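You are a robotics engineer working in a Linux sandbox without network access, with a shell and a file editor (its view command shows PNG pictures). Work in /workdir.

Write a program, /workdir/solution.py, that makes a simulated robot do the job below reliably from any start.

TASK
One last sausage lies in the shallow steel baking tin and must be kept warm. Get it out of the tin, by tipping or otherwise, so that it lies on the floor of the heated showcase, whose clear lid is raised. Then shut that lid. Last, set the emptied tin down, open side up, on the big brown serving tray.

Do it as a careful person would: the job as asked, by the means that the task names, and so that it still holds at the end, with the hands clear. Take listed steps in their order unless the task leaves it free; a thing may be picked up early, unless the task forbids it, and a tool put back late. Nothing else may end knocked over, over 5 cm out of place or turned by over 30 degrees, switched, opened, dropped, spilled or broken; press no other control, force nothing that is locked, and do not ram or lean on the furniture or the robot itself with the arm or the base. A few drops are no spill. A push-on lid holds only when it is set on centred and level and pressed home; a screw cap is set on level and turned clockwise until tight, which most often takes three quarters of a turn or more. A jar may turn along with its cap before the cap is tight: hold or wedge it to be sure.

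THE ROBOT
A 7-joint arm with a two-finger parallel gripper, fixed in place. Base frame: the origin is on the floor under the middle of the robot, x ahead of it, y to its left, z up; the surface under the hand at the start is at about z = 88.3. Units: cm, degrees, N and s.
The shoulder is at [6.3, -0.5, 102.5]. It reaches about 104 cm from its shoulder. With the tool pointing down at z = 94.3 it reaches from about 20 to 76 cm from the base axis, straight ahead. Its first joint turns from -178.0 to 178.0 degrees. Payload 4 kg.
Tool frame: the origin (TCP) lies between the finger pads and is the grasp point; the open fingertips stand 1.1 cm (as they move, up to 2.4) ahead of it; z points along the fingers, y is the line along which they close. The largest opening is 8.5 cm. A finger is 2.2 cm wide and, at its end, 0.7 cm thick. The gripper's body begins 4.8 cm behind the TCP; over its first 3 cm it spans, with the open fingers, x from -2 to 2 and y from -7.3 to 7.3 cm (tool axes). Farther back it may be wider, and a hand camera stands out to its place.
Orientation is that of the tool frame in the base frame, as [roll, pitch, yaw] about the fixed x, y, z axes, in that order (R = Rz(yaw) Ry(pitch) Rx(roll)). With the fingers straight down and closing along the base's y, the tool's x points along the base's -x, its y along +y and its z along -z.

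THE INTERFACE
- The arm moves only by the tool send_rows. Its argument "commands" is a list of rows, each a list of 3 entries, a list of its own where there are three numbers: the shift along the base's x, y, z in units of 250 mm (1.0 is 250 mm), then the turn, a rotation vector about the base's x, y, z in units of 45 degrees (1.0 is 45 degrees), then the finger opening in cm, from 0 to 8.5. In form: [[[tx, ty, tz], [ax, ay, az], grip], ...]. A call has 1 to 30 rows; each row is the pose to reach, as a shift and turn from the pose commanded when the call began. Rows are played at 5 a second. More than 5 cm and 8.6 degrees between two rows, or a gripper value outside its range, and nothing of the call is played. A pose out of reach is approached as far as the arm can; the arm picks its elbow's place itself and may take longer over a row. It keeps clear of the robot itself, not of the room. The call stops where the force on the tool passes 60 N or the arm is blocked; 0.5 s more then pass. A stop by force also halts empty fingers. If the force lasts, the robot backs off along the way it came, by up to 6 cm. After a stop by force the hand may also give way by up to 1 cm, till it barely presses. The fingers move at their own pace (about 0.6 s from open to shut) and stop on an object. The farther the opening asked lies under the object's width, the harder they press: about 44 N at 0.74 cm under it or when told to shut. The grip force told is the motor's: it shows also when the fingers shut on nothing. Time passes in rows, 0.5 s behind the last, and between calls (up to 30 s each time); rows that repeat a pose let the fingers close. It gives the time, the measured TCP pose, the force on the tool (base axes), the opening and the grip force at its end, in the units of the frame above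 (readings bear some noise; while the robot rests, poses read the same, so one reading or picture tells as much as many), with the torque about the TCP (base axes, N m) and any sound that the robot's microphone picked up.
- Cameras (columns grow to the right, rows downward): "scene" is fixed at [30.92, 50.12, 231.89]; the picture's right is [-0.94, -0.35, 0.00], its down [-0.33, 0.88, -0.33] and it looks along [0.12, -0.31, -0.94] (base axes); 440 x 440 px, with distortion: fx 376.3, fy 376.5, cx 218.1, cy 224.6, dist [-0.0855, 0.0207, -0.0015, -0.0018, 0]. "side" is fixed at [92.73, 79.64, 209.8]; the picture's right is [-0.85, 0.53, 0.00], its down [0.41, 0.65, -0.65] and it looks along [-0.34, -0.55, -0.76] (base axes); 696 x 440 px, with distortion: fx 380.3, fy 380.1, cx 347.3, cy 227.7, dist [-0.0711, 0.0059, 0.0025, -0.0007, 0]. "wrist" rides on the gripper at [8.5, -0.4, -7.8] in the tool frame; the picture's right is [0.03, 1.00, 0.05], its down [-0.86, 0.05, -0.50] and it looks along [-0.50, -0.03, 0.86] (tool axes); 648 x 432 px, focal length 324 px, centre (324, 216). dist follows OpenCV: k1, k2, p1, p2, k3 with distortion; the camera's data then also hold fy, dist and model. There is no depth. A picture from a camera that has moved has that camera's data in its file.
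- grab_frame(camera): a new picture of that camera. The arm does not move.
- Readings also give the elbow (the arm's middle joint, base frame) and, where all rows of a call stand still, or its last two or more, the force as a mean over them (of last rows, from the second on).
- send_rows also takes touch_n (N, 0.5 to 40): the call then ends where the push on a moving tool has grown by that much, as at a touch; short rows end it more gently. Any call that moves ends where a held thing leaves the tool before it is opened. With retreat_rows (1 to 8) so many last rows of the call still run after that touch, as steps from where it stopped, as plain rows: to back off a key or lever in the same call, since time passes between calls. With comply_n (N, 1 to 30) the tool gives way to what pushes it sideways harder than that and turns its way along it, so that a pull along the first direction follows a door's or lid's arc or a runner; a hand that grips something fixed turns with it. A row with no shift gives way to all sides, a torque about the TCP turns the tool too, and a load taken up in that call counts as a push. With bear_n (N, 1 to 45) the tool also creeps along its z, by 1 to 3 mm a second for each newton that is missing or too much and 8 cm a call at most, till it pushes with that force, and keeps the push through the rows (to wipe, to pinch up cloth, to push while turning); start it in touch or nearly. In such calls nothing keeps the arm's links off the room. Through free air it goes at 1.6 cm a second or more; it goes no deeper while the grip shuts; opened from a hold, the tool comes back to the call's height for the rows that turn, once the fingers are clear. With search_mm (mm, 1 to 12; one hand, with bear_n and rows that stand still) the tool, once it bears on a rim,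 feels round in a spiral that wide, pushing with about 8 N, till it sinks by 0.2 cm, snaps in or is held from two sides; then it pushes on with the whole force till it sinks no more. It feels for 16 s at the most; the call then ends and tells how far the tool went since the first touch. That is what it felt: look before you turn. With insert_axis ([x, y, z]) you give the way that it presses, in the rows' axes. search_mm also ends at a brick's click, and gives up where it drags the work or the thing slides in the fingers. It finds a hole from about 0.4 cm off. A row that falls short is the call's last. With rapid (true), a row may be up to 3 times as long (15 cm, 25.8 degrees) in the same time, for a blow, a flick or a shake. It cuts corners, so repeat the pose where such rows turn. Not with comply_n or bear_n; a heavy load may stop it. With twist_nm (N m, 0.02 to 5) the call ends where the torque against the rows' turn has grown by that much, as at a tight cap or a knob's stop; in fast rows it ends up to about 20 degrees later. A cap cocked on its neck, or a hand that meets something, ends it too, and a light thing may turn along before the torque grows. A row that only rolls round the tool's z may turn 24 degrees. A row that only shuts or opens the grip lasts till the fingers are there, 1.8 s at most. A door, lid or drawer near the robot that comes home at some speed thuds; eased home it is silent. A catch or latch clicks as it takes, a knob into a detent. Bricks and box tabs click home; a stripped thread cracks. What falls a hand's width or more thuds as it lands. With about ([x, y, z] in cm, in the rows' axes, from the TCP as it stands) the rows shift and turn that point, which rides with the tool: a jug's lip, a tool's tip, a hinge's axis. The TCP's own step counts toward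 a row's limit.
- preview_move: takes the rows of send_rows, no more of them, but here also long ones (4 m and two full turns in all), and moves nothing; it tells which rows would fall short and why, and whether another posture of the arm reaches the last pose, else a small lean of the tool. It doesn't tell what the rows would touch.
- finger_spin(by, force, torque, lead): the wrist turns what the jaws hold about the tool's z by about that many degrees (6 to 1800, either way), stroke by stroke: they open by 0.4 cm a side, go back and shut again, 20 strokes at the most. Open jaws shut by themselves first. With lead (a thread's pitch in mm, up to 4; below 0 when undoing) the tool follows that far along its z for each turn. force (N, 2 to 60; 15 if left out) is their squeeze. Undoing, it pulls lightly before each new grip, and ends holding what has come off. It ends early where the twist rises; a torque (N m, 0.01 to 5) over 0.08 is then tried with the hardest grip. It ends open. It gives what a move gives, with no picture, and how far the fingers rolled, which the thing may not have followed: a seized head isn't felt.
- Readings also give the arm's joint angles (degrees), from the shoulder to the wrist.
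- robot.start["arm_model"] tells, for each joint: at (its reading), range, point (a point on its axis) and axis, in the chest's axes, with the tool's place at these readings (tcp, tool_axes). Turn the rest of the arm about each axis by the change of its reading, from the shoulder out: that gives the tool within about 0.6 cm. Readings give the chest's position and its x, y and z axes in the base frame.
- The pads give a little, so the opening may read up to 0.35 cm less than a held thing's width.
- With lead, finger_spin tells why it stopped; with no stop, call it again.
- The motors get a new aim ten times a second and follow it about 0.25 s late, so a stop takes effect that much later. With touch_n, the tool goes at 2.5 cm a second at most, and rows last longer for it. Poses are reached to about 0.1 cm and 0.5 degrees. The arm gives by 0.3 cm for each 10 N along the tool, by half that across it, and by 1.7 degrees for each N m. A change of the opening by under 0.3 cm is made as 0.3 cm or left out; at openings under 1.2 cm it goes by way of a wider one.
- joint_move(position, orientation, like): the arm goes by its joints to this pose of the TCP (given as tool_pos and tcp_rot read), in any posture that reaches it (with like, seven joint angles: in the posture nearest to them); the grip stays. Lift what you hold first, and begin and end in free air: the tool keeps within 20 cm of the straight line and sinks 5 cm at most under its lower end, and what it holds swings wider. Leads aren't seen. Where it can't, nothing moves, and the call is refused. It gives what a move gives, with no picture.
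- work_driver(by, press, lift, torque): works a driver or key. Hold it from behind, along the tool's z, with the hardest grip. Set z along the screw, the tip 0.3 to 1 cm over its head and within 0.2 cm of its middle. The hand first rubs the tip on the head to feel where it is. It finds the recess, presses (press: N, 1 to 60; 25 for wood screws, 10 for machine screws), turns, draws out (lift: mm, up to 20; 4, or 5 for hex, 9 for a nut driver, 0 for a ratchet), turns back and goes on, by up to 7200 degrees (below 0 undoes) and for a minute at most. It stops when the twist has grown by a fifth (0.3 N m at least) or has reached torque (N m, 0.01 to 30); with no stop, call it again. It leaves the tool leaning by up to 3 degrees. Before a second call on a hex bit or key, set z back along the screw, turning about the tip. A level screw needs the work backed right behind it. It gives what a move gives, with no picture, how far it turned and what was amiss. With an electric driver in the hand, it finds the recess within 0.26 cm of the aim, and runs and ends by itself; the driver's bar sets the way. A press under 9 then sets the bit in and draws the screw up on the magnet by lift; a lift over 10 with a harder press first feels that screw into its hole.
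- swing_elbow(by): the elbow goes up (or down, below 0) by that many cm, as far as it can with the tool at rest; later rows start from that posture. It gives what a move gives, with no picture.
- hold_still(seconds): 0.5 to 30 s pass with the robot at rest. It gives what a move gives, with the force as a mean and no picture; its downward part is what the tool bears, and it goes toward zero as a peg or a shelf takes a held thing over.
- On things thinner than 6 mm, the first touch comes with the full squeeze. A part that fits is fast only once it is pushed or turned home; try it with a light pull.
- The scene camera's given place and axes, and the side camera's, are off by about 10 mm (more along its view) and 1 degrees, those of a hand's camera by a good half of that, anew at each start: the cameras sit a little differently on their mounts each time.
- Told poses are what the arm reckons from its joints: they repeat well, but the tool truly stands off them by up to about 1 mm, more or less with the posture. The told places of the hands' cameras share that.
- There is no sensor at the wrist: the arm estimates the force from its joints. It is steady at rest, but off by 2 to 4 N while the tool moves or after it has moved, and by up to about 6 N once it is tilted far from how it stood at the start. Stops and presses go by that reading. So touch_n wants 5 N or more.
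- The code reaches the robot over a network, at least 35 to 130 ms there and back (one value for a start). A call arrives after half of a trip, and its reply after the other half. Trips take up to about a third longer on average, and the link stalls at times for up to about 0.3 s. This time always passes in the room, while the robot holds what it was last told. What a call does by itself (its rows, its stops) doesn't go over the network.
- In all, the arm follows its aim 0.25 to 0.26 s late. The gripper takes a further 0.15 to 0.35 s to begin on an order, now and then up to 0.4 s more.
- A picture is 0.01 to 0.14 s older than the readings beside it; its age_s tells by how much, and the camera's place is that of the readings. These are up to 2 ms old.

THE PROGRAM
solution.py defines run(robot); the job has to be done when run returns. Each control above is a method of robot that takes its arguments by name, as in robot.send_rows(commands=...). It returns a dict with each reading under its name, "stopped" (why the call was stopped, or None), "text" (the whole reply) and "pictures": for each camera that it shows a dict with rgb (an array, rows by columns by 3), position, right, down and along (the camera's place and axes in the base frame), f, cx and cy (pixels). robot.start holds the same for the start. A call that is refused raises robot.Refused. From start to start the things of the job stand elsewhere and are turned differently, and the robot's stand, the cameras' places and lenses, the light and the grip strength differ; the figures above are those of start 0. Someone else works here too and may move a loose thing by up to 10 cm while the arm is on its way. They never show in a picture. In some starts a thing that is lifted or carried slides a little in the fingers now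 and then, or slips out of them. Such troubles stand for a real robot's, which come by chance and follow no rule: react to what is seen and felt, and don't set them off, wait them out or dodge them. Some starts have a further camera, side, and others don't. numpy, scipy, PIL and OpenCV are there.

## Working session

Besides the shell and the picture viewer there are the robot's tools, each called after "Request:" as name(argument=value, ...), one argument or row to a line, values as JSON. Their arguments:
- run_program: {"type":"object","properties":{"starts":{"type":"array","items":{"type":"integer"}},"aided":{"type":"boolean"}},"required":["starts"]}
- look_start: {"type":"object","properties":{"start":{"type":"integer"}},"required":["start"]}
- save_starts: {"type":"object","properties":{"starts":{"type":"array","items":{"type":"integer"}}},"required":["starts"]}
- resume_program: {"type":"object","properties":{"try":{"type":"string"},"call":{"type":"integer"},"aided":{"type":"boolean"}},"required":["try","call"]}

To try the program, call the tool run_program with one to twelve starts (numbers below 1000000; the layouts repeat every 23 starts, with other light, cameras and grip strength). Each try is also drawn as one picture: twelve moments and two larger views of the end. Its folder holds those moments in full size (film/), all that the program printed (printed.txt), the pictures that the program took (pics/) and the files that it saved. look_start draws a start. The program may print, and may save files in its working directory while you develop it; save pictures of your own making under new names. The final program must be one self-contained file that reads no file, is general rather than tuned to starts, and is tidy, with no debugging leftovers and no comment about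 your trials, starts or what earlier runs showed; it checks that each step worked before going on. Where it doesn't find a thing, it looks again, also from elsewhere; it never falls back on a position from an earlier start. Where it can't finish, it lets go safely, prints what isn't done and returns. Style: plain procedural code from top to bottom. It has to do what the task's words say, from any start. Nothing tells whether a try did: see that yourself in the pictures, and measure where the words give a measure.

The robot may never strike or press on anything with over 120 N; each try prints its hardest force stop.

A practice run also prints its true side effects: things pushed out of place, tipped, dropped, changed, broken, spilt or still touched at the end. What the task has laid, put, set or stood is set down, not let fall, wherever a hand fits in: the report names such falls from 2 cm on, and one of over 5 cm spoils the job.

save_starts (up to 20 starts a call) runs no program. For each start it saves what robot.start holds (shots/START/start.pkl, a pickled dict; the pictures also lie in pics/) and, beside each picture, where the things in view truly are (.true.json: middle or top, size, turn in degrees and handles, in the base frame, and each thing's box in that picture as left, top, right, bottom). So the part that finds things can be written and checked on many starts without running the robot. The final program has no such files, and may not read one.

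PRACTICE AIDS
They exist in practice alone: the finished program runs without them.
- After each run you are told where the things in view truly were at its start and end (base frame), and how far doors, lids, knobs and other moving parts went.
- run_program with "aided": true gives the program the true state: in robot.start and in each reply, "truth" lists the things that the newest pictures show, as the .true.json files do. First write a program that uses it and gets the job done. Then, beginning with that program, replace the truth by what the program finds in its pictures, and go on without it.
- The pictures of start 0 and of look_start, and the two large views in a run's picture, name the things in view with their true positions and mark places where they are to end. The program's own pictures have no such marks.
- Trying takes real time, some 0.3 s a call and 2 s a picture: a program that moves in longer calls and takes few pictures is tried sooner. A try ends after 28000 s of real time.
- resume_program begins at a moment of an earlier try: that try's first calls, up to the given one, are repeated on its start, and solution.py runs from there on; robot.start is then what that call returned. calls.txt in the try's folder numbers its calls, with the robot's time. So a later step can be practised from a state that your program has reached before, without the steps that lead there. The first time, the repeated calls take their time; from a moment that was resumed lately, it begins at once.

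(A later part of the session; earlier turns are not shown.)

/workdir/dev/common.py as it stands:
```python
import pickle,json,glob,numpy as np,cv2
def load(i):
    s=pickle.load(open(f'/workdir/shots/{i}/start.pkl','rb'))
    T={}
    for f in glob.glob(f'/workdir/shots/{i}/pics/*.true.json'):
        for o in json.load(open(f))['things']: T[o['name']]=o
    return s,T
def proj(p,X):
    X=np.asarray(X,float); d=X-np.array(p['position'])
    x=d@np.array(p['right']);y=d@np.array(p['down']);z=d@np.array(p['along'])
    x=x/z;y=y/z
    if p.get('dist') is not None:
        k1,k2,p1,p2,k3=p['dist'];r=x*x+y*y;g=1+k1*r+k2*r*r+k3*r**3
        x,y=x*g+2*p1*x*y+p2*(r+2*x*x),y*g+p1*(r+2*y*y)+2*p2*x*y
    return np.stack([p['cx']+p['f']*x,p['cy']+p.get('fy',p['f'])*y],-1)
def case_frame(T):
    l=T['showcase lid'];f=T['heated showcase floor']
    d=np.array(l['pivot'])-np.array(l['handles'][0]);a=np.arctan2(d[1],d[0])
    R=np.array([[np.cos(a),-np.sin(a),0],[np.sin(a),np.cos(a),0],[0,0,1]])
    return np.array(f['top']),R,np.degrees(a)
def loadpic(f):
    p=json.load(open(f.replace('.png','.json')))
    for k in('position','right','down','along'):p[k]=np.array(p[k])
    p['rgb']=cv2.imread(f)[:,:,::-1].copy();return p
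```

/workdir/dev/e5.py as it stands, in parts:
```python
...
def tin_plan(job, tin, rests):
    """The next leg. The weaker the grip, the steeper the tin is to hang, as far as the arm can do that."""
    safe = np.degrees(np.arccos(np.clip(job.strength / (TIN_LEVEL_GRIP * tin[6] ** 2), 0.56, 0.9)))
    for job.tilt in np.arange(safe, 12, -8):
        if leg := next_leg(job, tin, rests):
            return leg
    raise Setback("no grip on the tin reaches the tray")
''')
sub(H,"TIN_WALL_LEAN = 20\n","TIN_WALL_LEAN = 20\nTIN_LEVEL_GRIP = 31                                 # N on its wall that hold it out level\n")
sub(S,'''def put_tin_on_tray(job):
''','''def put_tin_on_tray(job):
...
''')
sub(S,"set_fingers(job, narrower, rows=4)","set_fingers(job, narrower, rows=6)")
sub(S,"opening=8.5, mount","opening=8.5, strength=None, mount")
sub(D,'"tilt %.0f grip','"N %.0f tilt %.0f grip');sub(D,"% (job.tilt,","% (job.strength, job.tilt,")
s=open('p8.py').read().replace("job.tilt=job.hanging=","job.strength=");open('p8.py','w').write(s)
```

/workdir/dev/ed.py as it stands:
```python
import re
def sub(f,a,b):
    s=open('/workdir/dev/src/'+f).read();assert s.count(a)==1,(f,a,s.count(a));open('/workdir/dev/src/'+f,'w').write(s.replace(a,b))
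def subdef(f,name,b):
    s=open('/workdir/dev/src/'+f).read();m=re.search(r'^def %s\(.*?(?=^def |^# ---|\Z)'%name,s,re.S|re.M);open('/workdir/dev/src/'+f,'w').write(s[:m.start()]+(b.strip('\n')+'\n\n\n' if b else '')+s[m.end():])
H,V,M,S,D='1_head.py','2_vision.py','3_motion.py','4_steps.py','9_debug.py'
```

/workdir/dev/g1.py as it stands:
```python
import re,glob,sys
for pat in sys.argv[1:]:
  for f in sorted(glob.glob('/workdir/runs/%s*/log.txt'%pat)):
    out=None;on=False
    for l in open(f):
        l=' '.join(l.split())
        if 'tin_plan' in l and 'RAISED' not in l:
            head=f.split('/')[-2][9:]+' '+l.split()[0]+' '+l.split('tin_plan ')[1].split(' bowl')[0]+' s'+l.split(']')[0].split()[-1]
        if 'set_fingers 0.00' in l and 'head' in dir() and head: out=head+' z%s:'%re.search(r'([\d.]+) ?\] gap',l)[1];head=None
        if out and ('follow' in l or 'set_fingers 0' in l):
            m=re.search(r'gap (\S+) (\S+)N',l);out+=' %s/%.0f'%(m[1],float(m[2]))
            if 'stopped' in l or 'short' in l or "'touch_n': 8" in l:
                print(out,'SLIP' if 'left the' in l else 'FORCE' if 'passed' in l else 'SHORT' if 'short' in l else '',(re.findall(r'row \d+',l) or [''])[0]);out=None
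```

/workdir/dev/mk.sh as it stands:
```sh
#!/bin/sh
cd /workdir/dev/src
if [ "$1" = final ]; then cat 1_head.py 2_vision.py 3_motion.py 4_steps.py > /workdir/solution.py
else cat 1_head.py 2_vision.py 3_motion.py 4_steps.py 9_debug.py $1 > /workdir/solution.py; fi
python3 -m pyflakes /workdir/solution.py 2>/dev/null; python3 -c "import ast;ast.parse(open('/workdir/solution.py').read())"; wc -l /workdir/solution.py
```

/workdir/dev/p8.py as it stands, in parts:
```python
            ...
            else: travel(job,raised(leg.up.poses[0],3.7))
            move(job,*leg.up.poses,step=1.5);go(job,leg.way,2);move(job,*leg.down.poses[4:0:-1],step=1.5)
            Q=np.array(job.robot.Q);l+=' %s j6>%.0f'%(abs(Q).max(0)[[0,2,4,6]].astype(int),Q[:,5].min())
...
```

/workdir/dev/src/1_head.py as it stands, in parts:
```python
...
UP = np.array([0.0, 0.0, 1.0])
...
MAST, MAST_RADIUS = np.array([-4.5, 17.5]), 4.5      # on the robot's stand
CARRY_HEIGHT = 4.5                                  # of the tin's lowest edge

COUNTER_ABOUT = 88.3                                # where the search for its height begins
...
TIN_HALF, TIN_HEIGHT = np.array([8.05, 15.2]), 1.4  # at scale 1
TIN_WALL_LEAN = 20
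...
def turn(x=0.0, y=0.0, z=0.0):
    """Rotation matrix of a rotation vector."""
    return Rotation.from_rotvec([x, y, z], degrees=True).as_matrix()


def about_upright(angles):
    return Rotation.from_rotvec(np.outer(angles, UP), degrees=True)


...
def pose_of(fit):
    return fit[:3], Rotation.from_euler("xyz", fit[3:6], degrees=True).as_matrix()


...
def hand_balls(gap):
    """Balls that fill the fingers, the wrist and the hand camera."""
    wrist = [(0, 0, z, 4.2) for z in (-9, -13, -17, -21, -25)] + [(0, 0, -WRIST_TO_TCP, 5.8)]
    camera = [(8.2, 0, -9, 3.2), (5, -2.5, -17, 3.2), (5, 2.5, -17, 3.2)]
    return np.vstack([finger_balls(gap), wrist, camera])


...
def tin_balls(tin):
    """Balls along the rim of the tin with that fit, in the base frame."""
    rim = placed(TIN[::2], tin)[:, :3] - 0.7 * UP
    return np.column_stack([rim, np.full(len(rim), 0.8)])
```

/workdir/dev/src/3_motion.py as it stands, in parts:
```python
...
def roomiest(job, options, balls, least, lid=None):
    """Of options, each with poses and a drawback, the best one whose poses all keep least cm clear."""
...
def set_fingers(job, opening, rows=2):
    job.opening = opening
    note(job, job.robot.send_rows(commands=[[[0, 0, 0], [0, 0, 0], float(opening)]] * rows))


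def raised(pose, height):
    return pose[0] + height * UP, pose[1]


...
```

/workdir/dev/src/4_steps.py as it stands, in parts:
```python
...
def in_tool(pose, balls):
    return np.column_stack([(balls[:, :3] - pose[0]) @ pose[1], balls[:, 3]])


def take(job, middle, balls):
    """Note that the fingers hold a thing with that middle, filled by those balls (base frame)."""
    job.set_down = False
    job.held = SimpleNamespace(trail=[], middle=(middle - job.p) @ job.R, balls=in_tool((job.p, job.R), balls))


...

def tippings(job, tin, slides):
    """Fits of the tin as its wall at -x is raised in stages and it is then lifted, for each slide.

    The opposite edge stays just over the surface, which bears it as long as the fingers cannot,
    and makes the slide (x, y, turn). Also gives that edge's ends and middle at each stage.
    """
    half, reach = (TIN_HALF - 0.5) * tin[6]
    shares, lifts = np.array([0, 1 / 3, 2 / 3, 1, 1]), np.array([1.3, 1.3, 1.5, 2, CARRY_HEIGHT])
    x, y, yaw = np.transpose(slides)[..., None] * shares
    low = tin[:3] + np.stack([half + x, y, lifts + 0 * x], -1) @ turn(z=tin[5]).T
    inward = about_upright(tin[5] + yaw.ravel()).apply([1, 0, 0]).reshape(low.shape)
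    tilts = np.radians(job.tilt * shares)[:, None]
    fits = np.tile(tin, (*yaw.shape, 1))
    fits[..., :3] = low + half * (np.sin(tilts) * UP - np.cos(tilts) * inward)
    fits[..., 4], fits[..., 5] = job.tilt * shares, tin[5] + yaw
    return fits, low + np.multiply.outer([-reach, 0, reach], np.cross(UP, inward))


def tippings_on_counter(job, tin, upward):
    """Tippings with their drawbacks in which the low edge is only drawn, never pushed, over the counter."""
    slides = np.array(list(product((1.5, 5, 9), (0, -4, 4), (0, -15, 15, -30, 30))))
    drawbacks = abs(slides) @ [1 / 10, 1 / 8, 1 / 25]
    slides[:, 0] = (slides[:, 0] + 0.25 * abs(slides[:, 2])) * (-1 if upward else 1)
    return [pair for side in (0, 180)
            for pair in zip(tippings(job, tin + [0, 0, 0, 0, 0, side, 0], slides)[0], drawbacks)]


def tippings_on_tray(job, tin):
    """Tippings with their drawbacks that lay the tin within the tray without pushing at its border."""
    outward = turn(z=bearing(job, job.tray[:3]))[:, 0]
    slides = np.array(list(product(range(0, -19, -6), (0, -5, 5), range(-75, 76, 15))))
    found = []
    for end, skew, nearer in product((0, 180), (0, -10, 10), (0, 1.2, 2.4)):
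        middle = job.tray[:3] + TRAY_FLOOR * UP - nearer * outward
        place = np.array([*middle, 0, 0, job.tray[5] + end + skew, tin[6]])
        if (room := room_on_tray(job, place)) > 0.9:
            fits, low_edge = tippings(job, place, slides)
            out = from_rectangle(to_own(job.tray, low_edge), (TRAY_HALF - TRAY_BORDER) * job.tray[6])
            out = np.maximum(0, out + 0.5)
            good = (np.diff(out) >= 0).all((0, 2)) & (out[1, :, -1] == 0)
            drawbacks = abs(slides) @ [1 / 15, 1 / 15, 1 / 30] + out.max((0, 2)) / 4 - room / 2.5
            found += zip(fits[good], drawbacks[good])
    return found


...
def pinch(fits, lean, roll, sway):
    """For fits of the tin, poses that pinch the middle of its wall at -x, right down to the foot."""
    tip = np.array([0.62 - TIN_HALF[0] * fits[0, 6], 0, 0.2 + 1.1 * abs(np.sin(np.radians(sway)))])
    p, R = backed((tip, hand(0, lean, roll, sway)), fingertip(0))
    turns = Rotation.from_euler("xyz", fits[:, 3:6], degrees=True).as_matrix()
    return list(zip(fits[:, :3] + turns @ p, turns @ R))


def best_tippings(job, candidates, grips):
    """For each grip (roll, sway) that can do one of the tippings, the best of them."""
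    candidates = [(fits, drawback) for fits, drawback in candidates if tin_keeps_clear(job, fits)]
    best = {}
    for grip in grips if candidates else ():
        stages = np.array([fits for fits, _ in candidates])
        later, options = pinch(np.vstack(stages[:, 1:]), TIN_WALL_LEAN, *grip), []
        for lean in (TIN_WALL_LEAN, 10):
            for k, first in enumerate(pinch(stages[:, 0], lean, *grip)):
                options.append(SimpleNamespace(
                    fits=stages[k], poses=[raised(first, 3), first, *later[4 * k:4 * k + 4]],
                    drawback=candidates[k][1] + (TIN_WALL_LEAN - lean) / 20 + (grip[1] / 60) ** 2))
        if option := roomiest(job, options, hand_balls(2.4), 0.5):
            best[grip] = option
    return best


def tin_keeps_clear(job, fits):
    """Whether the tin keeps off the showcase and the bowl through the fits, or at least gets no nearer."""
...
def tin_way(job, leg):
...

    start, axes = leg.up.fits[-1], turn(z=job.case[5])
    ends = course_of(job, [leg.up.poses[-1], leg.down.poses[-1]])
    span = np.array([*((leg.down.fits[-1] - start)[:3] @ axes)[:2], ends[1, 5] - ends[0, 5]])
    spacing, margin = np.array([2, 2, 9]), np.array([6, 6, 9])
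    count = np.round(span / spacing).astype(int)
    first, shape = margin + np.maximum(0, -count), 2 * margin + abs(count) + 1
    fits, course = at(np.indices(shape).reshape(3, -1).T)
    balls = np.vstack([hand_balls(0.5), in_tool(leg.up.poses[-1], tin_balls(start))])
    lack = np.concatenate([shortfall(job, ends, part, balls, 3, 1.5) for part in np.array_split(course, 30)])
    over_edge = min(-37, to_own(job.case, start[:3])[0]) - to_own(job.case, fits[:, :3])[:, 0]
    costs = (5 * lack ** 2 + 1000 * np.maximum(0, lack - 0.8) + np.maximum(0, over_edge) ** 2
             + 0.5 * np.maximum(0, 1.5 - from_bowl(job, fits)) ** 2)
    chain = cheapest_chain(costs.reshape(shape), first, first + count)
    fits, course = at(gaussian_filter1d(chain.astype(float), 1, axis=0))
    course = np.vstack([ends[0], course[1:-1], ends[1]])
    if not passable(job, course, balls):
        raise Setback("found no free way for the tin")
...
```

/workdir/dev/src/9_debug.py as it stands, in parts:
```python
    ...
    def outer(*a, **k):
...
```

```bash
cd /workdir/dev; python3 g1.py 019 020; cat p4.py | head -40; cat lg.sh
```

```text
49 t181 tilt 56 grip (10, -90, 0) 10 s1.05 z90.83: 0.60/27 0.40/24 0.40/25 0.48/26 0.53/26  row 9
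49 t247 tilt 56 grip (10, -90, 30) 20 s1.06 z91.05: 0.60/8 0.55/8 0.00/23 SLIP row 7
49 t313 tilt 56 grip (20, 90, -40) 20 s1.04 z90.91: 0.40/25 0.40/25 0.40/24 0.43/26 0.40/25  row 11
51 t176 tilt 56 grip (20, 90, 30) 20 s0.98 z90.75: 0.36/21 0.36/21 0.00/20 SLIP row 30
51 t292 tilt 56 grip (20, -90, -10) 20 s0.98 z90.77: 0.36/21 0.36/22 0.36/22 0.36/22 0.36/21  row 5
51 t360 tilt 56 grip (20, 90, -30) 20 s0.98 z90.94: 0.36/22 0.36/22 0.41/21 0.36/22 0.36/22  row 8
53 t152 tilt 56 grip (10, -90, 50) 20 s1.05 z90.66: 0.62/26 0.39/23 0.39/23 0.39/23 SHORT 
53 t243 tilt 56 grip (10, -90, 40) 20 s1.06 z93.05: 0.47/24 0.39/23 0.39/23 0.43/24 0.35/23  row 11
60 t157 tilt 56 grip (10, -90, -10) 10 s0.99 z90.33: 0.56/20 0.36/19 0.36/19 0.43/19 0.52/20  row 8
60 t224 tilt 56 grip (10, 90, -50) 20 s0.98 z90.19: 0.56/20 0.36/19 0.36/18 0.40/18 0.36/19  row 10
62 t196 tilt 56 grip (20, -90, 30) 10 s1.04 z91.85: 0.36/20 0.40/20 0.40/20 0.47/21 0.61/22  row 10
64 t156 tilt 56 grip (20, -90, 10) 20 s1.05 z91.94: 0.36/22 0.40/23 0.40/23 0.36/23 SHORT 
64 t231 tilt 56 grip (20, 90, 10) 10 s1.05 z91.91: 0.36/23 0.00/20 SLIP row 15
64 t299 tilt 56 grip (10, 90, 20) 10 s1.06 z92.03: 0.60/25 0.40/23 0.40/23 0.44/23 0.48/24  row 6
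64 t356 tilt 56 grip (20, 90, -50) 10 s1.04 z91.78: 0.40/23 0.40/22 0.40/23 0.48/24 0.60/25  row 12
66 t167 N 18 tilt 50 grip (20, -90, -40) 20 s0.97 z90.91: 0.00/20 1.40/0 1.40/0 1.40/0 8.53/0 8.53/0 2.55/0 2.55/0  row 15
66 t208 N 18 tilt 49 grip (10, 90, -50) 20 s0.96 z90.75: 0.55/24 0.35/21 0.00/20 SLIP row 5
66 t257 N 18 tilt 50 grip (10, 90, -40) 20 s0.96 z90.93: 0.55/24 0.35/21 0.00/19 SLIP row 25
66 t308 N 18 tilt 50 grip (10, 90, -40) 20 s0.96 z91.11: 0.53/24 0.35/21 0.35/21 0.35/21 0.35/21  row 10
67 t158 N 25 tilt 26 grip (20, 90, 20) 20 s0.96 z90.61: 0.36/29 0.41/28 0.41/28 0.41/29 0.36/29  row 12
68 t159 N 36 tilt 26 grip (10, -90, 30) 20 s1.12 z91.94: 0.64/43 0.43/41 0.43/41 0.43/41 0.41/41  row 10
69 t198 N 19 tilt 51 grip (10, 90, -30) 20 s0.99 z91.21: 0.56/24 0.36/23 0.36/22 0.39/23 0.36/22  row 10
70 t165 N 27 tilt 26 grip (10, -90, 0) 20 s0.99 z91.25: 0.56/32 0.36/31 0.36/30 0.36/31 0.36/30  row 10
71 t165 N 27 tilt 32 grip (10, 90, -10) 20 s1. z89.9: 0.54/8 0.41/6 FORCE row 5
71 t219 N 27 tilt 30 grip (10, 90, -10) 20 s1. z89.91: 0.54/32 0.41/30 0.41/30 0.41/29 0.37/29  row 10
72 t162 N 18 tilt 56 grip (10, -90, 20) 20 s1.06 z91.05: 0.59/23 0.53/22 FORCE row 4
72 t228 N 18 tilt 56 grip (10, -90, -20) 10 s1.06 z91.11: 0.56/23 0.00/17 SLIP row 14
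72 t293 N 18 tilt 56 grip (10, -90, 20) 10 s1.06 z91.04: 0.59/23 0.47/22 FORCE row 4
72 t356 N 18 tilt 56 grip (10, 90, 20) 10 s1.05 z91.06: 0.59/14 0.47/13 0.00/0 SLIP row 14
72 t418 N 18 tilt 56 grip (20, -90, 20) 10 s1.06 z91.: 0.37/20 0.40/21 0.40/21 0.53/22 0.56/23  row 6
72 t488 N 18 tilt 56 grip (10, 90, 0) 10 s1.05 z90.83: 0.59/23 0.40/21 0.40/21 0.47/22 0.56/22  row 7
72 t566 N 18 tilt 56 grip (10, 90, -10) 10 s1.05 z91.14: 0.59/23 0.40/21 0.40/21 0.47/22 0.56/23  row 10
73 t158 N 35 tilt 26 grip (10, -90, 0) 20 s1.02 z89.92: 0.61/9 0.68/12 0.68/43 0.44/40 0.36/39  row 12
74 t166 N 27 tilt 26 grip (10, 90, -10) 20 s0.99 z90.78: 0.53/32 0.00/27 SLIP row 5
74 t210 N 27 tilt 26 grip (10, 90, -10) 20 s0.98 z90.85: 0.53/32 0.37/30 0.47/31 0.37/30 0.37/30  row 11
75 t166 N 19 tilt 52 grip (10, -90, 20) 20 s0.99 z91.73: 0.54/23 0.41/21 0.37/21 0.37/20 0.37/20  row 8
75 t234 N 19 tilt 51 grip (20, -90, 30) 20 s0.99 z91.81: 0.37/21 0.37/20 0.37/20 0.41/21 0.37/21  row 10
76 t197 N 18 tilt 56 grip (10, -90, -10) 10 s1.05 z90.82: 0.60/21 0.41/19 0.41/19 0.43/19 0.55/21  row 10
76 t258 N 18 tilt 56 grip (10, -90, 20) 20 s1.04 z90.89: 0.60/20 0.41/19 0.41/19 0.43/19 0.36/18  row 11
77 t166 N 24 tilt 45 grip (10, -90, -10) 20 s1.04 z90.72: 0.56/28 0.40/26 0.40/26 0.40/26 0.36/26  row 8
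77 t223 N 24 tilt 45 grip (20, 90, -20) 20 s1.04 z90.79: 0.40/26 0.40/26 0.40/26 0.40/26 0.36/26  row 11
from snaps import *
from common import load,case_frame
import time
B=pickle.load(open('bowls.pkl','rb'));rng=np.random.default_rng(int(sys.argv[1]))
def mk(i):
    s,T=load(i);o,C,a=case_frame(T)
    job=SimpleNamespace(case=np.array([*o,0,0,a,1]),counter=o[2]-8.5,shoulder=np.array([6,0,102.5]),lid=0,setbacks=0)
    t=T['baking tray'];y=T['serving tray'];job.bowl=to_base(job.case,(*B[i],-8.5))
    job.tray=np.array([*y['centre'][:2],job.counter,0,0,y['yaw']+90,y['size'][0]/40.3])
    return job,np.array([*t['centre'][:2],job.counter,0,0,t['yaw']+90,t['size'][0]/30.7])
_tw=tin_way
import snaps as _sn
def _tw2(job,plan):
    r=_tw(job,plan);plan.beside=r[1];return r
_sn.tin_way=_tw2
def _grip(t):
    return min(product((20, 10), (90, -90), range(-50, 51, 10)), key=lambda g: abs(pinch(t.fits, *g)[0][1] - t.poses[0][1]).sum())
def shifted(job,tin):
    while 1:
        t=tin+[*(turn(z=rng.uniform(0,360))[:,0]*rng.uniform(4,10)),0,0,rng.normal()*3,0]
        b=tin_balls(t)[:,:3];c=to_own(job.case,b)
        if to_own(job.case,t[:3])[0]>-41 and not((c[:,0]>-21.2)&(c[:,1]<31.2)).any() and np.linalg.norm((b-job.bowl)[:,:2],axis=1).min()>6.6: return t
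if __name__=='__main__':
  ims=[]
  for i in range(int(sys.argv[1]),23,2):
    job,tin0=mk(i);job.tilt=float(sys.argv[3]);l='%d'%i;t0=time.time()
    for k in range(int(sys.argv[2])):
        tin=shifted(job,tin0) if k else tin0;l+=' |'
        im=np.zeros((330,330,3),np.uint8);f=lambda X:(np.array([300,90])-3*to_own(job.case,X)[...,1::-1]).astype(np.int32)
        for leg in range(3):
            try: plan=tin_plan(job,tin,leg)
            except Setback: l+=' NONE%s'%to_own(job.case,tin[:3])[:2].round();break
            l+=' %s%s:%.0f d%.0f'%('F' if plan.up.fits[0,5]!=tin[5] else '',_grip(plan.up),plan.beside,plan.drawback);tin=plan.down.fits[0]-[0,0,1.3,0,0,0,0]
            p,R=poses_of(plan.way);b=in_tool(plan.up.poses[-1],tin_balls(plan.up.fits[-1]))[:,:3]@R.transpose(0,2,1)+p[:,None]
            for x in b[::3]: cv2.polylines(im,[f(x)],True,(200*leg,160,0))
            cv2.polylines(im,[f(p)],False,(0,0,255),2)
            if room_on_tray(job,tin)>0:break
        cv2.circle(im,tuple(map(int,f(job.bowl))),20,(255,255,255),2);cv2.rectangle(im,(207,15),(400,153),(255,255,255),2);cv2.circle(im,tuple(map(int,f(job.shoulder))),5,(0,0,255),2);cv2.polylines(im,[f(placed(TRAY,job.tray)[:,:3])],True,(255,255,255))
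        if k==0: cv2.imwrite('out/w%02d.png'%i,im)
    print(l,'%.0fs'%(time.time()-t0),flush=True)
#!/bin/sh
# usage: lg.sh run from_pattern [grep pattern]
sed -n "/$2/,\$p" /workdir/runs/$1/log.txt | sed 's/  */ /g; s/stopped in row \([0-9]*\): the force.*(/TOUCH \1 (/; s/ ([0-9]*s*)*$//; s/ 0\. 0\. / /' | grep -v "roomiest {'drawback" | grep -E "${3:-.}" | cut -c1-210
```

```bash
cd /workdir/dev; cat > e1.py <<'EOF'
from ed import *
sub(H,"CARRY_HEIGHT = 4.5                                  # of the tin's lowest edge\n","")
sub(H,"TIN_LEVEL_GRIP = 31                                 # N on its wall that hold it out level\n",
"""TIN_LEVEL_GRIP = 35                                 # N on its wall that hold it out level
TIN_SAG = 8                                         # how much steeper than the pads it hangs
TIN_LIFTS = np.array([1.3, 1.3, 1.3, 1.6, 2.5, 7])  # of its low edge, at the stages of a tipping
""")
subdef(S,'tippings','''
def tippings(job, tin, slides):
    """For each slide, fits of the tin as it is drawn by its wall at -x, tipped up in stages and lifted.

    The opposite edge stays just over the surface, which bears it as long as the fingers cannot.
    A slide tells that edge's way: the draw, then the shift (x, y) and the turn while the tin tips.
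    Also gives that edge's ends and middle at each stage.
    """
    half, reach = (TIN_HALF - 0.5) * tin[6]
    shares = np.array([0, 0, 1 / 3, 2 / 3, 1, 1])
    x, y, yaw = slides.T[1:, :, None] * shares
    x[:, 1:] -= slides[:, :1]
    low = tin[:3] + np.stack([half + x, y, TIN_LIFTS + 0 * x], -1) @ turn(z=tin[5]).T
    inward = about_upright(tin[5] + yaw.ravel()).apply([1, 0, 0]).reshape(low.shape)
    tilts = np.radians(job.tilt * shares)[:, None]
    fits = np.tile(tin, (*yaw.shape, 1))
    fits[..., :3] = low + half * (np.sin(tilts) * UP - np.cos(tilts) * inward)
    fits[..., 4], fits[..., 5] = job.tilt * shares, tin[5] + yaw
    return fits, low + np.multiply.outer([-reach, 0, reach], np.cross(UP, inward))
''')
subdef(S,'tippings_on_counter','''
def tippings_on_counter(job, tin, upward):
    """Tippings with their drawbacks in which the low edge is only drawn, never pushed, over the counter."""
    ways = [(2.5, 0.5), (2.5, 5), (0, 1.5)] if upward else [(0, 1.5), (0, 5), (0, 9)]
    slides = np.array([(*way, y, yaw) for way, y, yaw in product(ways, (0, -4, 4), (0, -15, 15, -30, 30))])
    drawbacks = abs(slides) @ [-0.5, 1 / 10, 1 / 8, 1 / 25] + 1.25 * upward
    slides[:, 1] = (slides[:, 1] + 0.25 * abs(slides[:, 3])) * (-1 if upward else 1)
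    return [pair for side in (0, 180)
            for pair in zip(tippings(job, tin + [0, 0, 0, 0, 0, side, 0], slides)[0], drawbacks)]
''')
sub(S,"product(range(0, -19, -6), (0, -5, 5), range(-75, 76, 15))","product([0], range(0, -19, -6), (0, -5, 5), range(-75, 76, 15))")
sub(S,"abs(slides) @ [1 / 15, 1 / 15, 1 / 30]","abs(slides) @ [0, 1 / 15, 1 / 15, 1 / 30]")
subdef(S,'best_tippings','''
def best_tippings(job, candidates, grips):
    """For each grip (roll, sway) that can do one of the tippings, the best of them."""
    candidates = [(fits, drawback) for fits, drawback in candidates if tin_keeps_clear(job, fits)]
    best = {}
    for grip in grips if candidates else ():
        stages = np.array([fits for fits, _ in candidates])
        tilted, options = pinch(np.vstack(stages[:, 2:]), TIN_WALL_LEAN, *grip), []
        for lean in (TIN_WALL_LEAN, 10):
            flat = pinch(np.vstack(stages[:, :2]), lean, *grip)
            for k, (fits, drawback) in enumerate(candidates):
                poses = [raised(flat[2 * k], 3), *flat[2 * k:2 * k + 2], *tilted[4 * k:4 * k + 4]]
                drawback += (TIN_WALL_LEAN - lean) / 20 + (grip[1] / 60) ** 2
                options.append(SimpleNamespace(fits=fits, poses=poses, drawback=drawback))
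        if option := roomiest(job, options, hand_balls(2.4), 0.5):
            best[grip] = option
    return best
''')
sub(S,"""    balls = np.vstack([hand_balls(0.5), in_tool(leg.up.poses[-1], tin_balls(start))])
""","""    p, R = leg.up.poses[-1]
    sag = turn(*TIN_SAG * pose_of(start)[1][:, 1])
    balls = np.vstack([hand_balls(0.5), in_tool((p, sag.T @ R), tin_balls(start))])
""")
sub(S,"0.56, 0.9)","0.53, 0.8)")
sub(S,"""        set_fingers(job, narrower, rows=6)
    take(""","""        set_fingers(job, narrower, rows=6)
    for _ in range(3):
        if job.squeeze < 0.9 * job.strength:
            set_fingers(job, 1.25)
            set_fingers(job, 0, rows=6)
    take(""")
sub(S,"leg.down.poses[4:0:-1]","leg.down.poses[-2:0:-1]")
EOF
python3 e1.py; sed -i 's/poses\[4:0:-1\]/poses[-2:0:-1]/' p8.py; ./mk.sh; head -20 snaps.py
export OMP_NUM_THREADS=1; (timeout 560 python3 p8.py 0 1 18 > out/a0.txt 2>&1 & timeout 560 python3 p8.py 1 1 18 > out/a1.txt 2>&1; wait); cat out/a0.txt out/a1.txt | sort -n
```

```text
1355 /workdir/solution.py
import pickle,glob,cv2,sys
exec(''.join(open('/workdir/dev/src/%s.py'%n).read() for n in('1_head','2_vision','3_motion','4_steps')))
np.set_printoptions(precision=2,suppress=True,linewidth=200)
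def snaps(run):
    S=pickle.load(open('/workdir/runs/%s/snaps.pkl'%run,'rb'));F=sorted(glob.glob('/workdir/runs/%s/pics/*wrist.png'%run))[-len(S):]
    for s,f in zip(S,F): s['file']=f
    return S
def full(s):
    if 'rgb' not in s:
        s['rgb']=cv2.imread(s['file'])[...,::-1].copy();s['hidden']=hidden_by(s,s['tool'][:2],finger_balls(s['tool'][2]));s['J']=SimpleNamespace(**s['job'])
    return s
def sheet(ims,labels,cols=4,scale=.6):
    ims=[cv2.putText(np.ascontiguousarray(i).copy(),l,(5,25),0,.8,(255,255,0),2) for i,l in zip(ims,labels)]
    ims+=[ims[0]*0]*(-len(ims)%cols)
    cv2.imwrite('/workdir/dev/out/m.png',cv2.resize(np.vstack([np.hstack(ims[i:i+cols]) for i in range(0,len(ims),cols)]),None,fx=scale,fy=scale,interpolation=cv2.INTER_AREA)[...,::-1])
def overlay(s,outline,fit,im=None,col=(0,255,0)):
    im=s['rgb'].copy() if im is None else im
    px,n,seen=drawn(s,placed(outline,fit))
    for q in px[seen]: cv2.circle(im,tuple(int(round(v)) for v in q),2,col,-1)
    return im
0 | t58 (-90, 10):9 d9 [54 13 35 70] j6>31 | t58 F(90, -40):11 d6 [123 136 73 107] j6>8 16s
1 | t58 F(90, 40):2 d11 [64 17 79 98] j6>33 | t58 F(90, -50):10 d5 [ 92 49 51 127] j6>24 13s
2 | t58 (-90, 20):2 d10 [ 37 41 44 147] j6>27 | t58 F(90, -30):1 d5 [ 31 43 69 101] j6>18 17s
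3 | t58 (-90, -10):1 d15 [ 29 56 36 108] j6>41 | t58 (-90, -30):8 d14 [22 52 46 54] j6>45 | t58 (90, -40):0 d11 [126 100 57 169] j6>13 56s
4 | t58 (-90, 0):2 d17 [52 16 23 68] j6>38 | t58 F(90, -30):3 d9 [ 46 62 79 132] j6>22 15s
5 | t58 (90, 10):1 d11 [58 83 41 80] j6>38 | t58 (90, -30):5 d5 [ 41 50 41 140] j6>18 16s
6 | t58 F(90, 10):5 d9 [15 23 28 90] j6>39 | t58 F(-90, 40):4 d7 [ 41 50 82 175] j6>43 19s
7 | t58 (-90, 0):9 d12 [74 43 33 75] j6>38 | t58 (-90, 20):1 d5 [49 30 45 60] j6>35 14s
8 | t58 F(90, 40):3 d13 [64 14 85 84] j6>26 | t58 F(90, -50):11 d6 [ 93 46 43 125] j6>35 13s
9 | t58 (-90, 10):9 d13 [55 17 41 71] j6>33 | t58 (-90, 30):10 d9 [103 77 81 116] j6>15 14s
10 | t58 F(90, 10):9 d11 [46 13 43 80] j6>42 | t58 F(-90, 40):3 d8 [ 42 24 66 174] j6>33 17s
11 | t58 (-90, 30):2 d11 [ 28 15 61 115] j6>21 12s
12 | t58 (-90, 30):1 d7 [ 28 30 63 160] j6>39 6s
13 | t58 F(-90, 20):2 d6 [ 79 43 54 154] j6>29 4s
14 | t57 (90, -10):1 d12 [58 25 42 86] j6>32 | t57 (90, -40):8 d9 [ 97 127 80 162] j6>6 15s
15 | t58 (-90, 50):-0 d6 [108 116 104 117] j6>22 5s
16 | t58 F(90, 40):2 d5 [ 55 35 62 119] j6>18 7s
17 | t58 F(-90, 20):4 d2 [ 60 31 50 144] j6>28 6s
18 | t58 (-90, 30):5 d11 [ 89 17 50 148] j6>7 | t58 F(90, -50):2 d8 [105 95 102 170] j6>3 14s
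19 | t58 (-90, 10):1 d15 [106 117 40 82] j6>31 | t58 F(-90, 40):0 d12 [ 46 25 66 168] j6>31 14s
20 | t56 F(90, 30):0 d9 [ 33 11 52 100] j6>20 | t56 F(90, -50):7 d6 [ 43 68 27 104] j6>16 17s
21 | t56 (-90, 40):2 d10 [ 30 41 76 174] j6>41 16s
22 | t58 (-90, 20):0 d9 [ 62 81 80 139] j6>25 17s
```

Request:
run_program(
  starts=[71,72,73,74,78,79,80,81,82,84,86,88],
  aided=true,
)

```text
start 71: the program ran to its end; ended at 298 s after 115 calls; force stops 0; side effects: none; picture: runs/030_start71/film.png
truly, at the start (base frame, cm): sausage middle [40.1, 1.2, 88.6], turned -89.0 degrees; heated showcase floor top [77.9, -32.5, 95.8], turned -89.0 degrees; showcase lid middle [75.2, -32.6, 145.1], turned to 65.6 degrees (shut 0.0, open 72.0); baking tray middle [40.1, 1.4, 87.9], turned -89.0 degrees; serving tray middle [77.4, 39.2, 88.2], turned 169.0 degrees
truly, at the end (base frame, cm): sausage middle [71.8, -22.7, 96.9], turned -87.0 degrees; heated showcase floor top [77.9, -32.5, 95.8], turned -89.0 degrees; showcase lid middle [71.7, -32.6, 124.9], turned to -0.0 degrees (shut 0.0, open 72.0); baking tray middle [77.9, 39.6, 88.4], turned 168.0 degrees; serving tray middle [77.4, 39.2, 88.2], turned 169.0 degrees; cereal bowl middle [43.0, 28.6, 89.8], turned -100.0 degrees
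truly, parts that move: showcase lid turns from 0 (shut) to 72 (open) degrees: 65.6 at the start, -0 to 65.6 on the way, -0 at the end; showcase heat dial turns from 0 (shut) to 180 (open) degrees: 0 at the start, 0 to 0 on the way, 0 at the end
The job is done.

start 72: the program ran to its end; ended at 532 s after 254 calls; force stops 0; side effects: baking tray tipped; baking tray is still touched; baking tray was dropped, not set down; picture: runs/030_start72/film.png
truly, at the start (base frame, cm): sausage middle [37.5, -1.9, 89.7], turned -91.0 degrees; heated showcase floor top [74.1, -24.4, 96.8], turned -91.0 degrees; showcase lid middle [72.9, -24.4, 147.6], turned to 71.9 degrees (shut 0.0, open 72.0); baking tray middle [37.5, -1.7, 89.0], turned -91.0 degrees; serving tray middle [76.0, 33.3, 89.3], turned -86.0 degrees; cereal bowl middle [38.9, 25.5, 90.9], turned -41.0 degrees; showcase heat dial middle [51.5, -45.9, 93.3], turned to 0.0 degrees (shut 0.0, open 180.0)
truly, at the end (base frame, cm): sausage middle [68.4, -14.2, 97.8], turned -90.0 degrees; heated showcase floor top [74.1, -24.4, 96.8], turned -91.0 degrees; showcase lid middle [67.8, -24.3, 126.0], turned to -0.0 degrees (shut 0.0, open 72.0); baking tray middle [22.4, 10.0, 85.6], turned -178.0 degrees; serving tray middle [76.0, 33.3, 89.3], turned -86.0 degrees; cereal bowl middle [39.1, 26.6, 90.9], turned -40.0 degrees
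truly, parts that move: showcase lid turns from 0 (shut) to 72 (open) degrees: 71.9 at the start, -0 to 71.9 on the way, -0 at the end; showcase heat dial turns from 0 (shut) to 180 (open) degrees: 0 at the start, 0 to 0 on the way, 0 at the end
put_sausage_in: stopped in row 1: the held thing left the tool; the commanded pose is now the measured one
put_tin_on_tray: stopped in row 18: the held thing left the tool; the commanded pose is now the measured one
put_tin_on_tray: the tin does not lie still
put_tin_on_tray: the tin does not lie still
put_tin_on_tray: the tin does not lie still
put_tin_on_tray: the tin does not lie still
put_tin_on_tray: the tin does not lie still
put_tin_on_tray: found no free way
Not done: setting the tin on the serving tray.

start 73: the program ran to its end; ended at 253 s after 110 calls; force stops 0; side effects: none; picture: runs/030_start73/film.png
truly, at the start (base frame, cm): sausage middle [32.0, 17.5, 88.7], turned -85.0 degrees; heated showcase floor top [71.6, -13.0, 95.9], turned -85.0 degrees; showcase lid middle [66.5, -13.4, 141.8], turned to 52.7 degrees (shut 0.0, open 72.0); baking tray middle [31.9, 17.6, 88.1], turned -85.0 degrees; serving tray middle [65.5, 56.4, 88.4], turned 121.0 degrees
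truly, at the end (base frame, cm): sausage middle [65.6, -13.4, 96.9], turned -84.0 degrees; heated showcase floor top [71.6, -13.0, 95.9], turned -85.0 degrees; showcase lid middle [65.4, -13.5, 125.1], turned to -0.0 degrees (shut 0.0, open 72.0); baking tray middle [66.4, 56.5, 88.5], turned 117.0 degrees; serving tray middle [65.8, 56.7, 88.4], turned 121.0 degrees; cereal bowl middle [26.9, 43.6, 90.0], turned -91.0 degrees
truly, parts that move: showcase lid turns from 0 (shut) to 72 (open) degrees: 52.7 at the start, -0 to 52.7 on the way, -0 at the end
put_tin_on_tray: stopped in row 6: the held thing left the tool; the commanded pose is now the measured one
The job is done.

start 74: the program ran to its end; ended at 314 s after 134 calls; force stops 0; side effects: none; picture: runs/030_start74/film.png
truly, at the start (base frame, cm): sausage middle [38.1, -7.2, 89.4], turned -88.0 degrees; heated showcase floor top [69.7, -35.1, 96.5], turned -88.0 degrees; showcase lid middle [66.1, -35.2, 144.8], turned to 61.3 degrees (shut 0.0, open 72.0); baking tray middle [38.1, -7.0, 88.7], turned -88.0 degrees; serving tray middle [85.6, 28.5, 89.0], turned -25.0 degrees; cereal bowl middle [30.9, 22.8, 90.6], turned -51.0 degrees; breakfast plate middle [34.9, 6.5, 77.5], turned -101.0 degrees; breakfast plate middle [34.9, 6.5, 76.6], turned -22.0 degrees; breakfast plate middle [34.9, 6.4, 75.7], turned -161.0 degrees; breakfast plate middle [34.9, 6.5, 74.8], turned -15.0 degrees; breakfast plate middle [34.9, 6.4, 73.9], turned -39.0 degrees
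truly, at the end (base frame, cm): sausage middle [65.4, -25.2, 97.5], turned -85.0 degrees; heated showcase floor top [69.7, -35.1, 96.5], turned -88.0 degrees; showcase lid middle [63.5, -35.3, 125.7], turned to -0.0 degrees (shut 0.0, open 72.0); baking tray middle [85.9, 28.9, 89.1], turned -25.0 degrees; serving tray middle [86.8, 28.5, 89.0], turned -24.0 degrees; cereal bowl middle [30.9, 22.8, 90.6], turned -51.0 degrees; breakfast plate middle [34.9, 6.5, 77.5], turned -101.0 degrees; breakfast plate middle [34.9, 6.5, 76.6], turned -22.0 degrees; breakfast plate middle [34.9, 6.4, 75.7], turned -161.0 degrees; breakfast plate middle [34.9, 6.5, 74.8], turned -15.0 degrees
truly, parts that move: showcase lid turns from 0 (shut) to 72 (open) degrees: 61.3 at the start, -0 to 61.3 on the way, -0 at the end; showcase heat dial turns from 0 (shut) to 180 (open) degrees: 0 at the start, 0 to 0 on the way, 0 at the end
put_tin_on_tray: stopped in row 10: the held thing left the tool; the commanded pose is now the measured one
The job is done.

start 78: the program ran to its end; ended at 228 s after 100 calls; force stops 0; side effects: none; picture: runs/030_start78/film.png
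truly, at the start (base frame, cm): sausage middle [31.3, 21.9, 90.3], turned -89.0 degrees; heated showcase floor top [69.1, -22.2, 97.4], turned -89.0 degrees; showcase lid middle [64.4, -22.2, 144.2], turned to 56.0 degrees (shut 0.0, open 72.0); baking tray middle [31.3, 22.1, 89.5], turned -89.0 degrees; serving tray middle [74.7, 49.2, 89.9], turned -62.0 degrees
truly, at the end (base frame, cm): sausage middle [62.9, -12.3, 98.5], turned -88.0 degrees; heated showcase floor top [69.1, -22.2, 97.4], turned -89.0 degrees; showcase lid middle [62.9, -22.3, 126.6], turned to -0.0 degrees (shut 0.0, open 72.0); baking tray middle [75.3, 49.4, 90.0], turned 108.0 degrees; serving tray middle [74.7, 49.2, 89.9], turned -62.0 degrees
truly, parts that move: showcase lid turns from 0 (shut) to 72 (open) degrees: 56 at the start, -0 to 56 on the way, -0 at the end; showcase heat dial turns from 0 (shut) to 180 (open) degrees: 0 at the start, 0 to 0 on the way, 0 at the end
The job is done.

start 79: the program ran to its end; ended at 317 s after 135 calls; force stops 0; side effects: sausage broken; picture: runs/030_start79/film.png
truly, at the start (base frame, cm): sausage middle [34.0, 16.1, 88.9], turned -89.0 degrees; heated showcase floor top [71.4, -16.2, 96.1], turned -89.0 degrees; showcase lid middle [69.0, -16.2, 145.7], turned to 66.8 degrees (shut 0.0, open 72.0); baking tray middle [34.0, 16.2, 88.2], turned -89.0 degrees; serving tray middle [68.5, 53.0, 88.6], turned 103.0 degrees
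truly, at the end (base frame, cm): sausage middle [65.3, -6.5, 96.9], turned -89.0 degrees; heated showcase floor top [71.4, -16.2, 96.1], turned -89.0 degrees; showcase lid middle [65.2, -16.3, 125.3], turned to -0.0 degrees (shut 0.0, open 72.0); baking tray middle [68.3, 51.7, 88.7], turned -80.0 degrees; serving tray middle [68.7, 53.0, 88.6], turned 103.0 degrees
truly, parts that move: showcase lid turns from 0 (shut) to 72 (open) degrees: 66.8 at the start, -0 to 66.8 on the way, -0 at the end; showcase heat dial turns from 0 (shut) to 180 (open) degrees: 0 at the start, 0 to 0 on the way, 0 at the end
put_tin_on_tray: stopped in row 4: the held thing left the tool; the commanded pose is now the measured one
put_tin_on_tray: stopped in row 8: the held thing left the tool; the commanded pose is now the measured one
The job is done.

start 80: the program ran to its end; ended at 224 s after 92 calls; force stops 0; side effects: none; picture: runs/030_start80/film.png
truly, at the start (base frame, cm): sausage middle [39.7, 25.3, 89.6], turned -95.0 degrees; heated showcase floor top [72.3, -22.7, 96.8], turned -95.0 degrees; showcase lid middle [68.7, -22.4, 145.0], turned to 61.3 degrees (shut 0.0, open 72.0); baking tray middle [39.7, 25.4, 89.0], turned -95.0 degrees; serving tray middle [82.4, 37.5, 89.3], turned 89.0 degrees
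truly, at the end (base frame, cm): sausage middle [67.3, -12.2, 97.8], turned -95.0 degrees; heated showcase floor top [72.3, -22.7, 96.8], turned -95.0 degrees; showcase lid middle [66.1, -22.1, 126.0], turned to -0.0 degrees (shut 0.0, open 72.0); baking tray middle [83.1, 37.5, 89.5], turned 79.0 degrees; serving tray middle [82.4, 37.5, 89.3], turned 89.0 degrees
truly, parts that move: showcase lid turns from 0 (shut) to 72 (open) degrees: 61.3 at the start, -0 to 61.3 on the way, -0 at the end; showcase heat dial turns from 0 (shut) to 180 (open) degrees: 0 at the start, 0 to 0 on the way, 0 at the end
The job is done.

start 81: the program ran to its end; ended at 221 s after 92 calls; force stops 0; side effects: none; picture: runs/030_start81/film.png
truly, at the start (base frame, cm): sausage middle [42.0, -1.9, 89.0], turned -97.0 degrees; heated showcase floor top [75.9, -30.2, 96.2], turned -97.0 degrees; showcase lid middle [71.7, -29.7, 143.6], turned to 58.0 degrees (shut 0.0, open 72.0); baking tray middle [42.0, -1.7, 88.4], turned -97.0 degrees; serving tray middle [84.2, 23.5, 88.7], turned -100.0 degrees; showcase heat dial middle [51.4, -49.5, 92.7], turned to 0.0 degrees (shut 0.0, open 180.0)
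truly, at the end (base frame, cm): sausage middle [71.2, -19.5, 97.2], turned -95.0 degrees; heated showcase floor top [75.9, -30.2, 96.2], turned -97.0 degrees; showcase lid middle [69.8, -29.5, 125.4], turned to -0.0 degrees (shut 0.0, open 72.0); baking tray middle [85.0, 23.3, 88.9], turned -111.0 degrees; serving tray middle [84.3, 23.4, 88.7], turned -100.0 degrees; cereal bowl middle [41.1, 29.3, 90.3], turned -95.0 degrees
truly, parts that move: showcase lid turns from 0 (shut) to 72 (open) degrees: 58 at the start, -0 to 58 on the way, -0 at the end; showcase heat dial turns from 0 (shut) to 180 (open) degrees: 0 at the start, 0 to 0 on the way, 0 at the end
The job is done.

start 82: the program ran to its end; ended at 212 s after 91 calls; force stops 0; side effects: none; picture: runs/030_start82/film.png
truly, at the start (base frame, cm): sausage middle [33.2, 20.9, 90.0], turned -89.0 degrees; heated showcase floor top [71.0, -25.4, 97.0], turned -89.0 degrees; showcase lid middle [66.7, -25.5, 144.4], turned to 58.0 degrees (shut 0.0, open 72.0); baking tray middle [33.2, 21.1, 89.2], turned -89.0 degrees; serving tray middle [76.0, 34.5, 89.6], turned 59.0 degrees
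truly, at the end (base frame, cm): sausage middle [64.8, -15.6, 98.1], turned -88.0 degrees; heated showcase floor top [71.0, -25.4, 97.0], turned -89.0 degrees; showcase lid middle [64.8, -25.5, 126.2], turned to -0.0 degrees (shut 0.0, open 72.0); baking tray middle [76.7, 34.4, 89.7], turned 50.0 degrees; serving tray middle [76.0, 34.5, 89.6], turned 59.0 degrees
truly, parts that move: showcase lid turns from 0 (shut) to 72 (open) degrees: 58 at the start, -0 to 58 on the way, -0 at the end; showcase heat dial turns from 0 (shut) to 180 (open) degrees: 0 at the start, 0 to 0 on the way, 0 at the end
The job is done.

start 84: the program ran to its end; ended at 351 s after 136 calls; force stops 0; side effects: none; picture: runs/030_start84/film.png
truly, at the start (base frame, cm): sausage middle [42.0, 6.7, 89.9], turned -88.0 degrees; heated showcase floor top [75.9, -21.1, 97.0], turned -88.0 degrees; showcase lid middle [72.3, -21.2, 145.2], turned to 61.1 degrees (shut 0.0, open 72.0); baking tray middle [42.0, 7.0, 89.1], turned -88.0 degrees; serving tray middle [80.8, 43.8, 89.4], turned -174.0 degrees
truly, at the end (base frame, cm): sausage middle [69.6, -11.4, 98.1], turned -88.0 degrees; heated showcase floor top [75.9, -21.1, 97.0], turned -88.0 degrees; showcase lid middle [69.7, -21.3, 126.1], turned to -0.0 degrees (shut 0.0, open 72.0); baking tray middle [80.9, 44.4, 89.6], turned -173.0 degrees; serving tray middle [80.8, 43.8, 89.4], turned -174.0 degrees
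truly, parts that move: showcase lid turns from 0 (shut) to 72 (open) degrees: 61.1 at the start, -0 to 61.1 on the way, -0 at the end; showcase heat dial turns from 0 (shut) to 180 (open) degrees: 0 at the start, 0 to 0 on the way, 0 at the end
put_tin_on_tray: stopped in row 5: the held thing left the tool; the commanded pose is now the measured one
The job is done.

start 86: the program ran to its end; ended at 210 s after 91 calls; force stops 0; side effects: none; picture: runs/030_start86/film.png
truly, at the start (base frame, cm): sausage middle [37.6, 2.6, 90.1], turned -86.0 degrees; heated showcase floor top [77.9, -39.2, 97.3], turned -86.0 degrees; showcase lid middle [73.3, -39.5, 144.2], turned to 56.0 degrees (shut 0.0, open 72.0); baking tray middle [37.6, 2.8, 89.5], turned -86.0 degrees; serving tray middle [65.4, 38.7, 89.8], turned 14.0 degrees; cereal bowl middle [33.4, 38.1, 91.4], turned -127.0 degrees
truly, at the end (base frame, cm): sausage middle [70.9, -24.7, 98.3], turned -84.0 degrees; heated showcase floor top [77.9, -39.2, 97.3], turned -86.0 degrees; showcase lid middle [71.7, -39.7, 126.5], turned to -0.0 degrees (shut 0.0, open 72.0); baking tray middle [65.9, 38.8, 90.0], turned 24.0 degrees; serving tray middle [65.4, 38.7, 89.8], turned 14.0 degrees; cereal bowl middle [33.4, 38.1, 91.4], turned -127.0 degrees
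truly, parts that move: showcase lid turns from 0 (shut) to 72 (open) degrees: 56 at the start, -0 to 56 on the way, -0 at the end; showcase heat dial turns from 0 (shut) to 180 (open) degrees: 0 at the start, 0 to 0 on the way, 0 at the end
The job is done.

start 88: the program ran to its end; ended at 424 s after 176 calls; force stops 0; side effects: none; picture: runs/030_start88/film.png
truly, at the start (base frame, cm): sausage middle [33.4, 23.3, 89.7], turned -91.0 degrees; heated showcase floor top [69.9, -10.8, 96.7], turned -91.0 degrees; showcase lid middle [66.7, -10.7, 145.5], turned to 63.1 degrees (shut 0.0, open 72.0); baking tray middle [33.4, 23.5, 88.9], turned -91.0 degrees; serving tray middle [77.4, 64.9, 89.3], turned 93.0 degrees
truly, at the end (base frame, cm): sausage middle [63.9, -0.7, 97.9], turned -91.0 degrees; heated showcase floor top [69.9, -10.8, 96.7], turned -91.0 degrees; showcase lid middle [63.7, -10.7, 125.9], turned to -0.0 degrees (shut 0.0, open 72.0); baking tray middle [32.1, 5.8, 88.9], turned -85.0 degrees; serving tray middle [77.4, 64.9, 89.3], turned 93.0 degrees
truly, parts that move: showcase lid turns from 0 (shut) to 72 (open) degrees: 63.1 at the start, -0 to 63.1 on the way, -0 at the end; showcase heat dial turns from 0 (shut) to 180 (open) degrees: 0 at the start, 0 to 0 on the way, 0 at the end
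put_tin_on_tray: found no free way
put_tin_on_tray: the arm fell short
put_tin_on_tray: the arm fell short
put_tin_on_tray: the arm fell short
put_tin_on_tray: the arm fell short
put_tin_on_tray: the arm fell short
put_tin_on_tray: the arm fell short
Not done: setting the tin on the serving tray.
```

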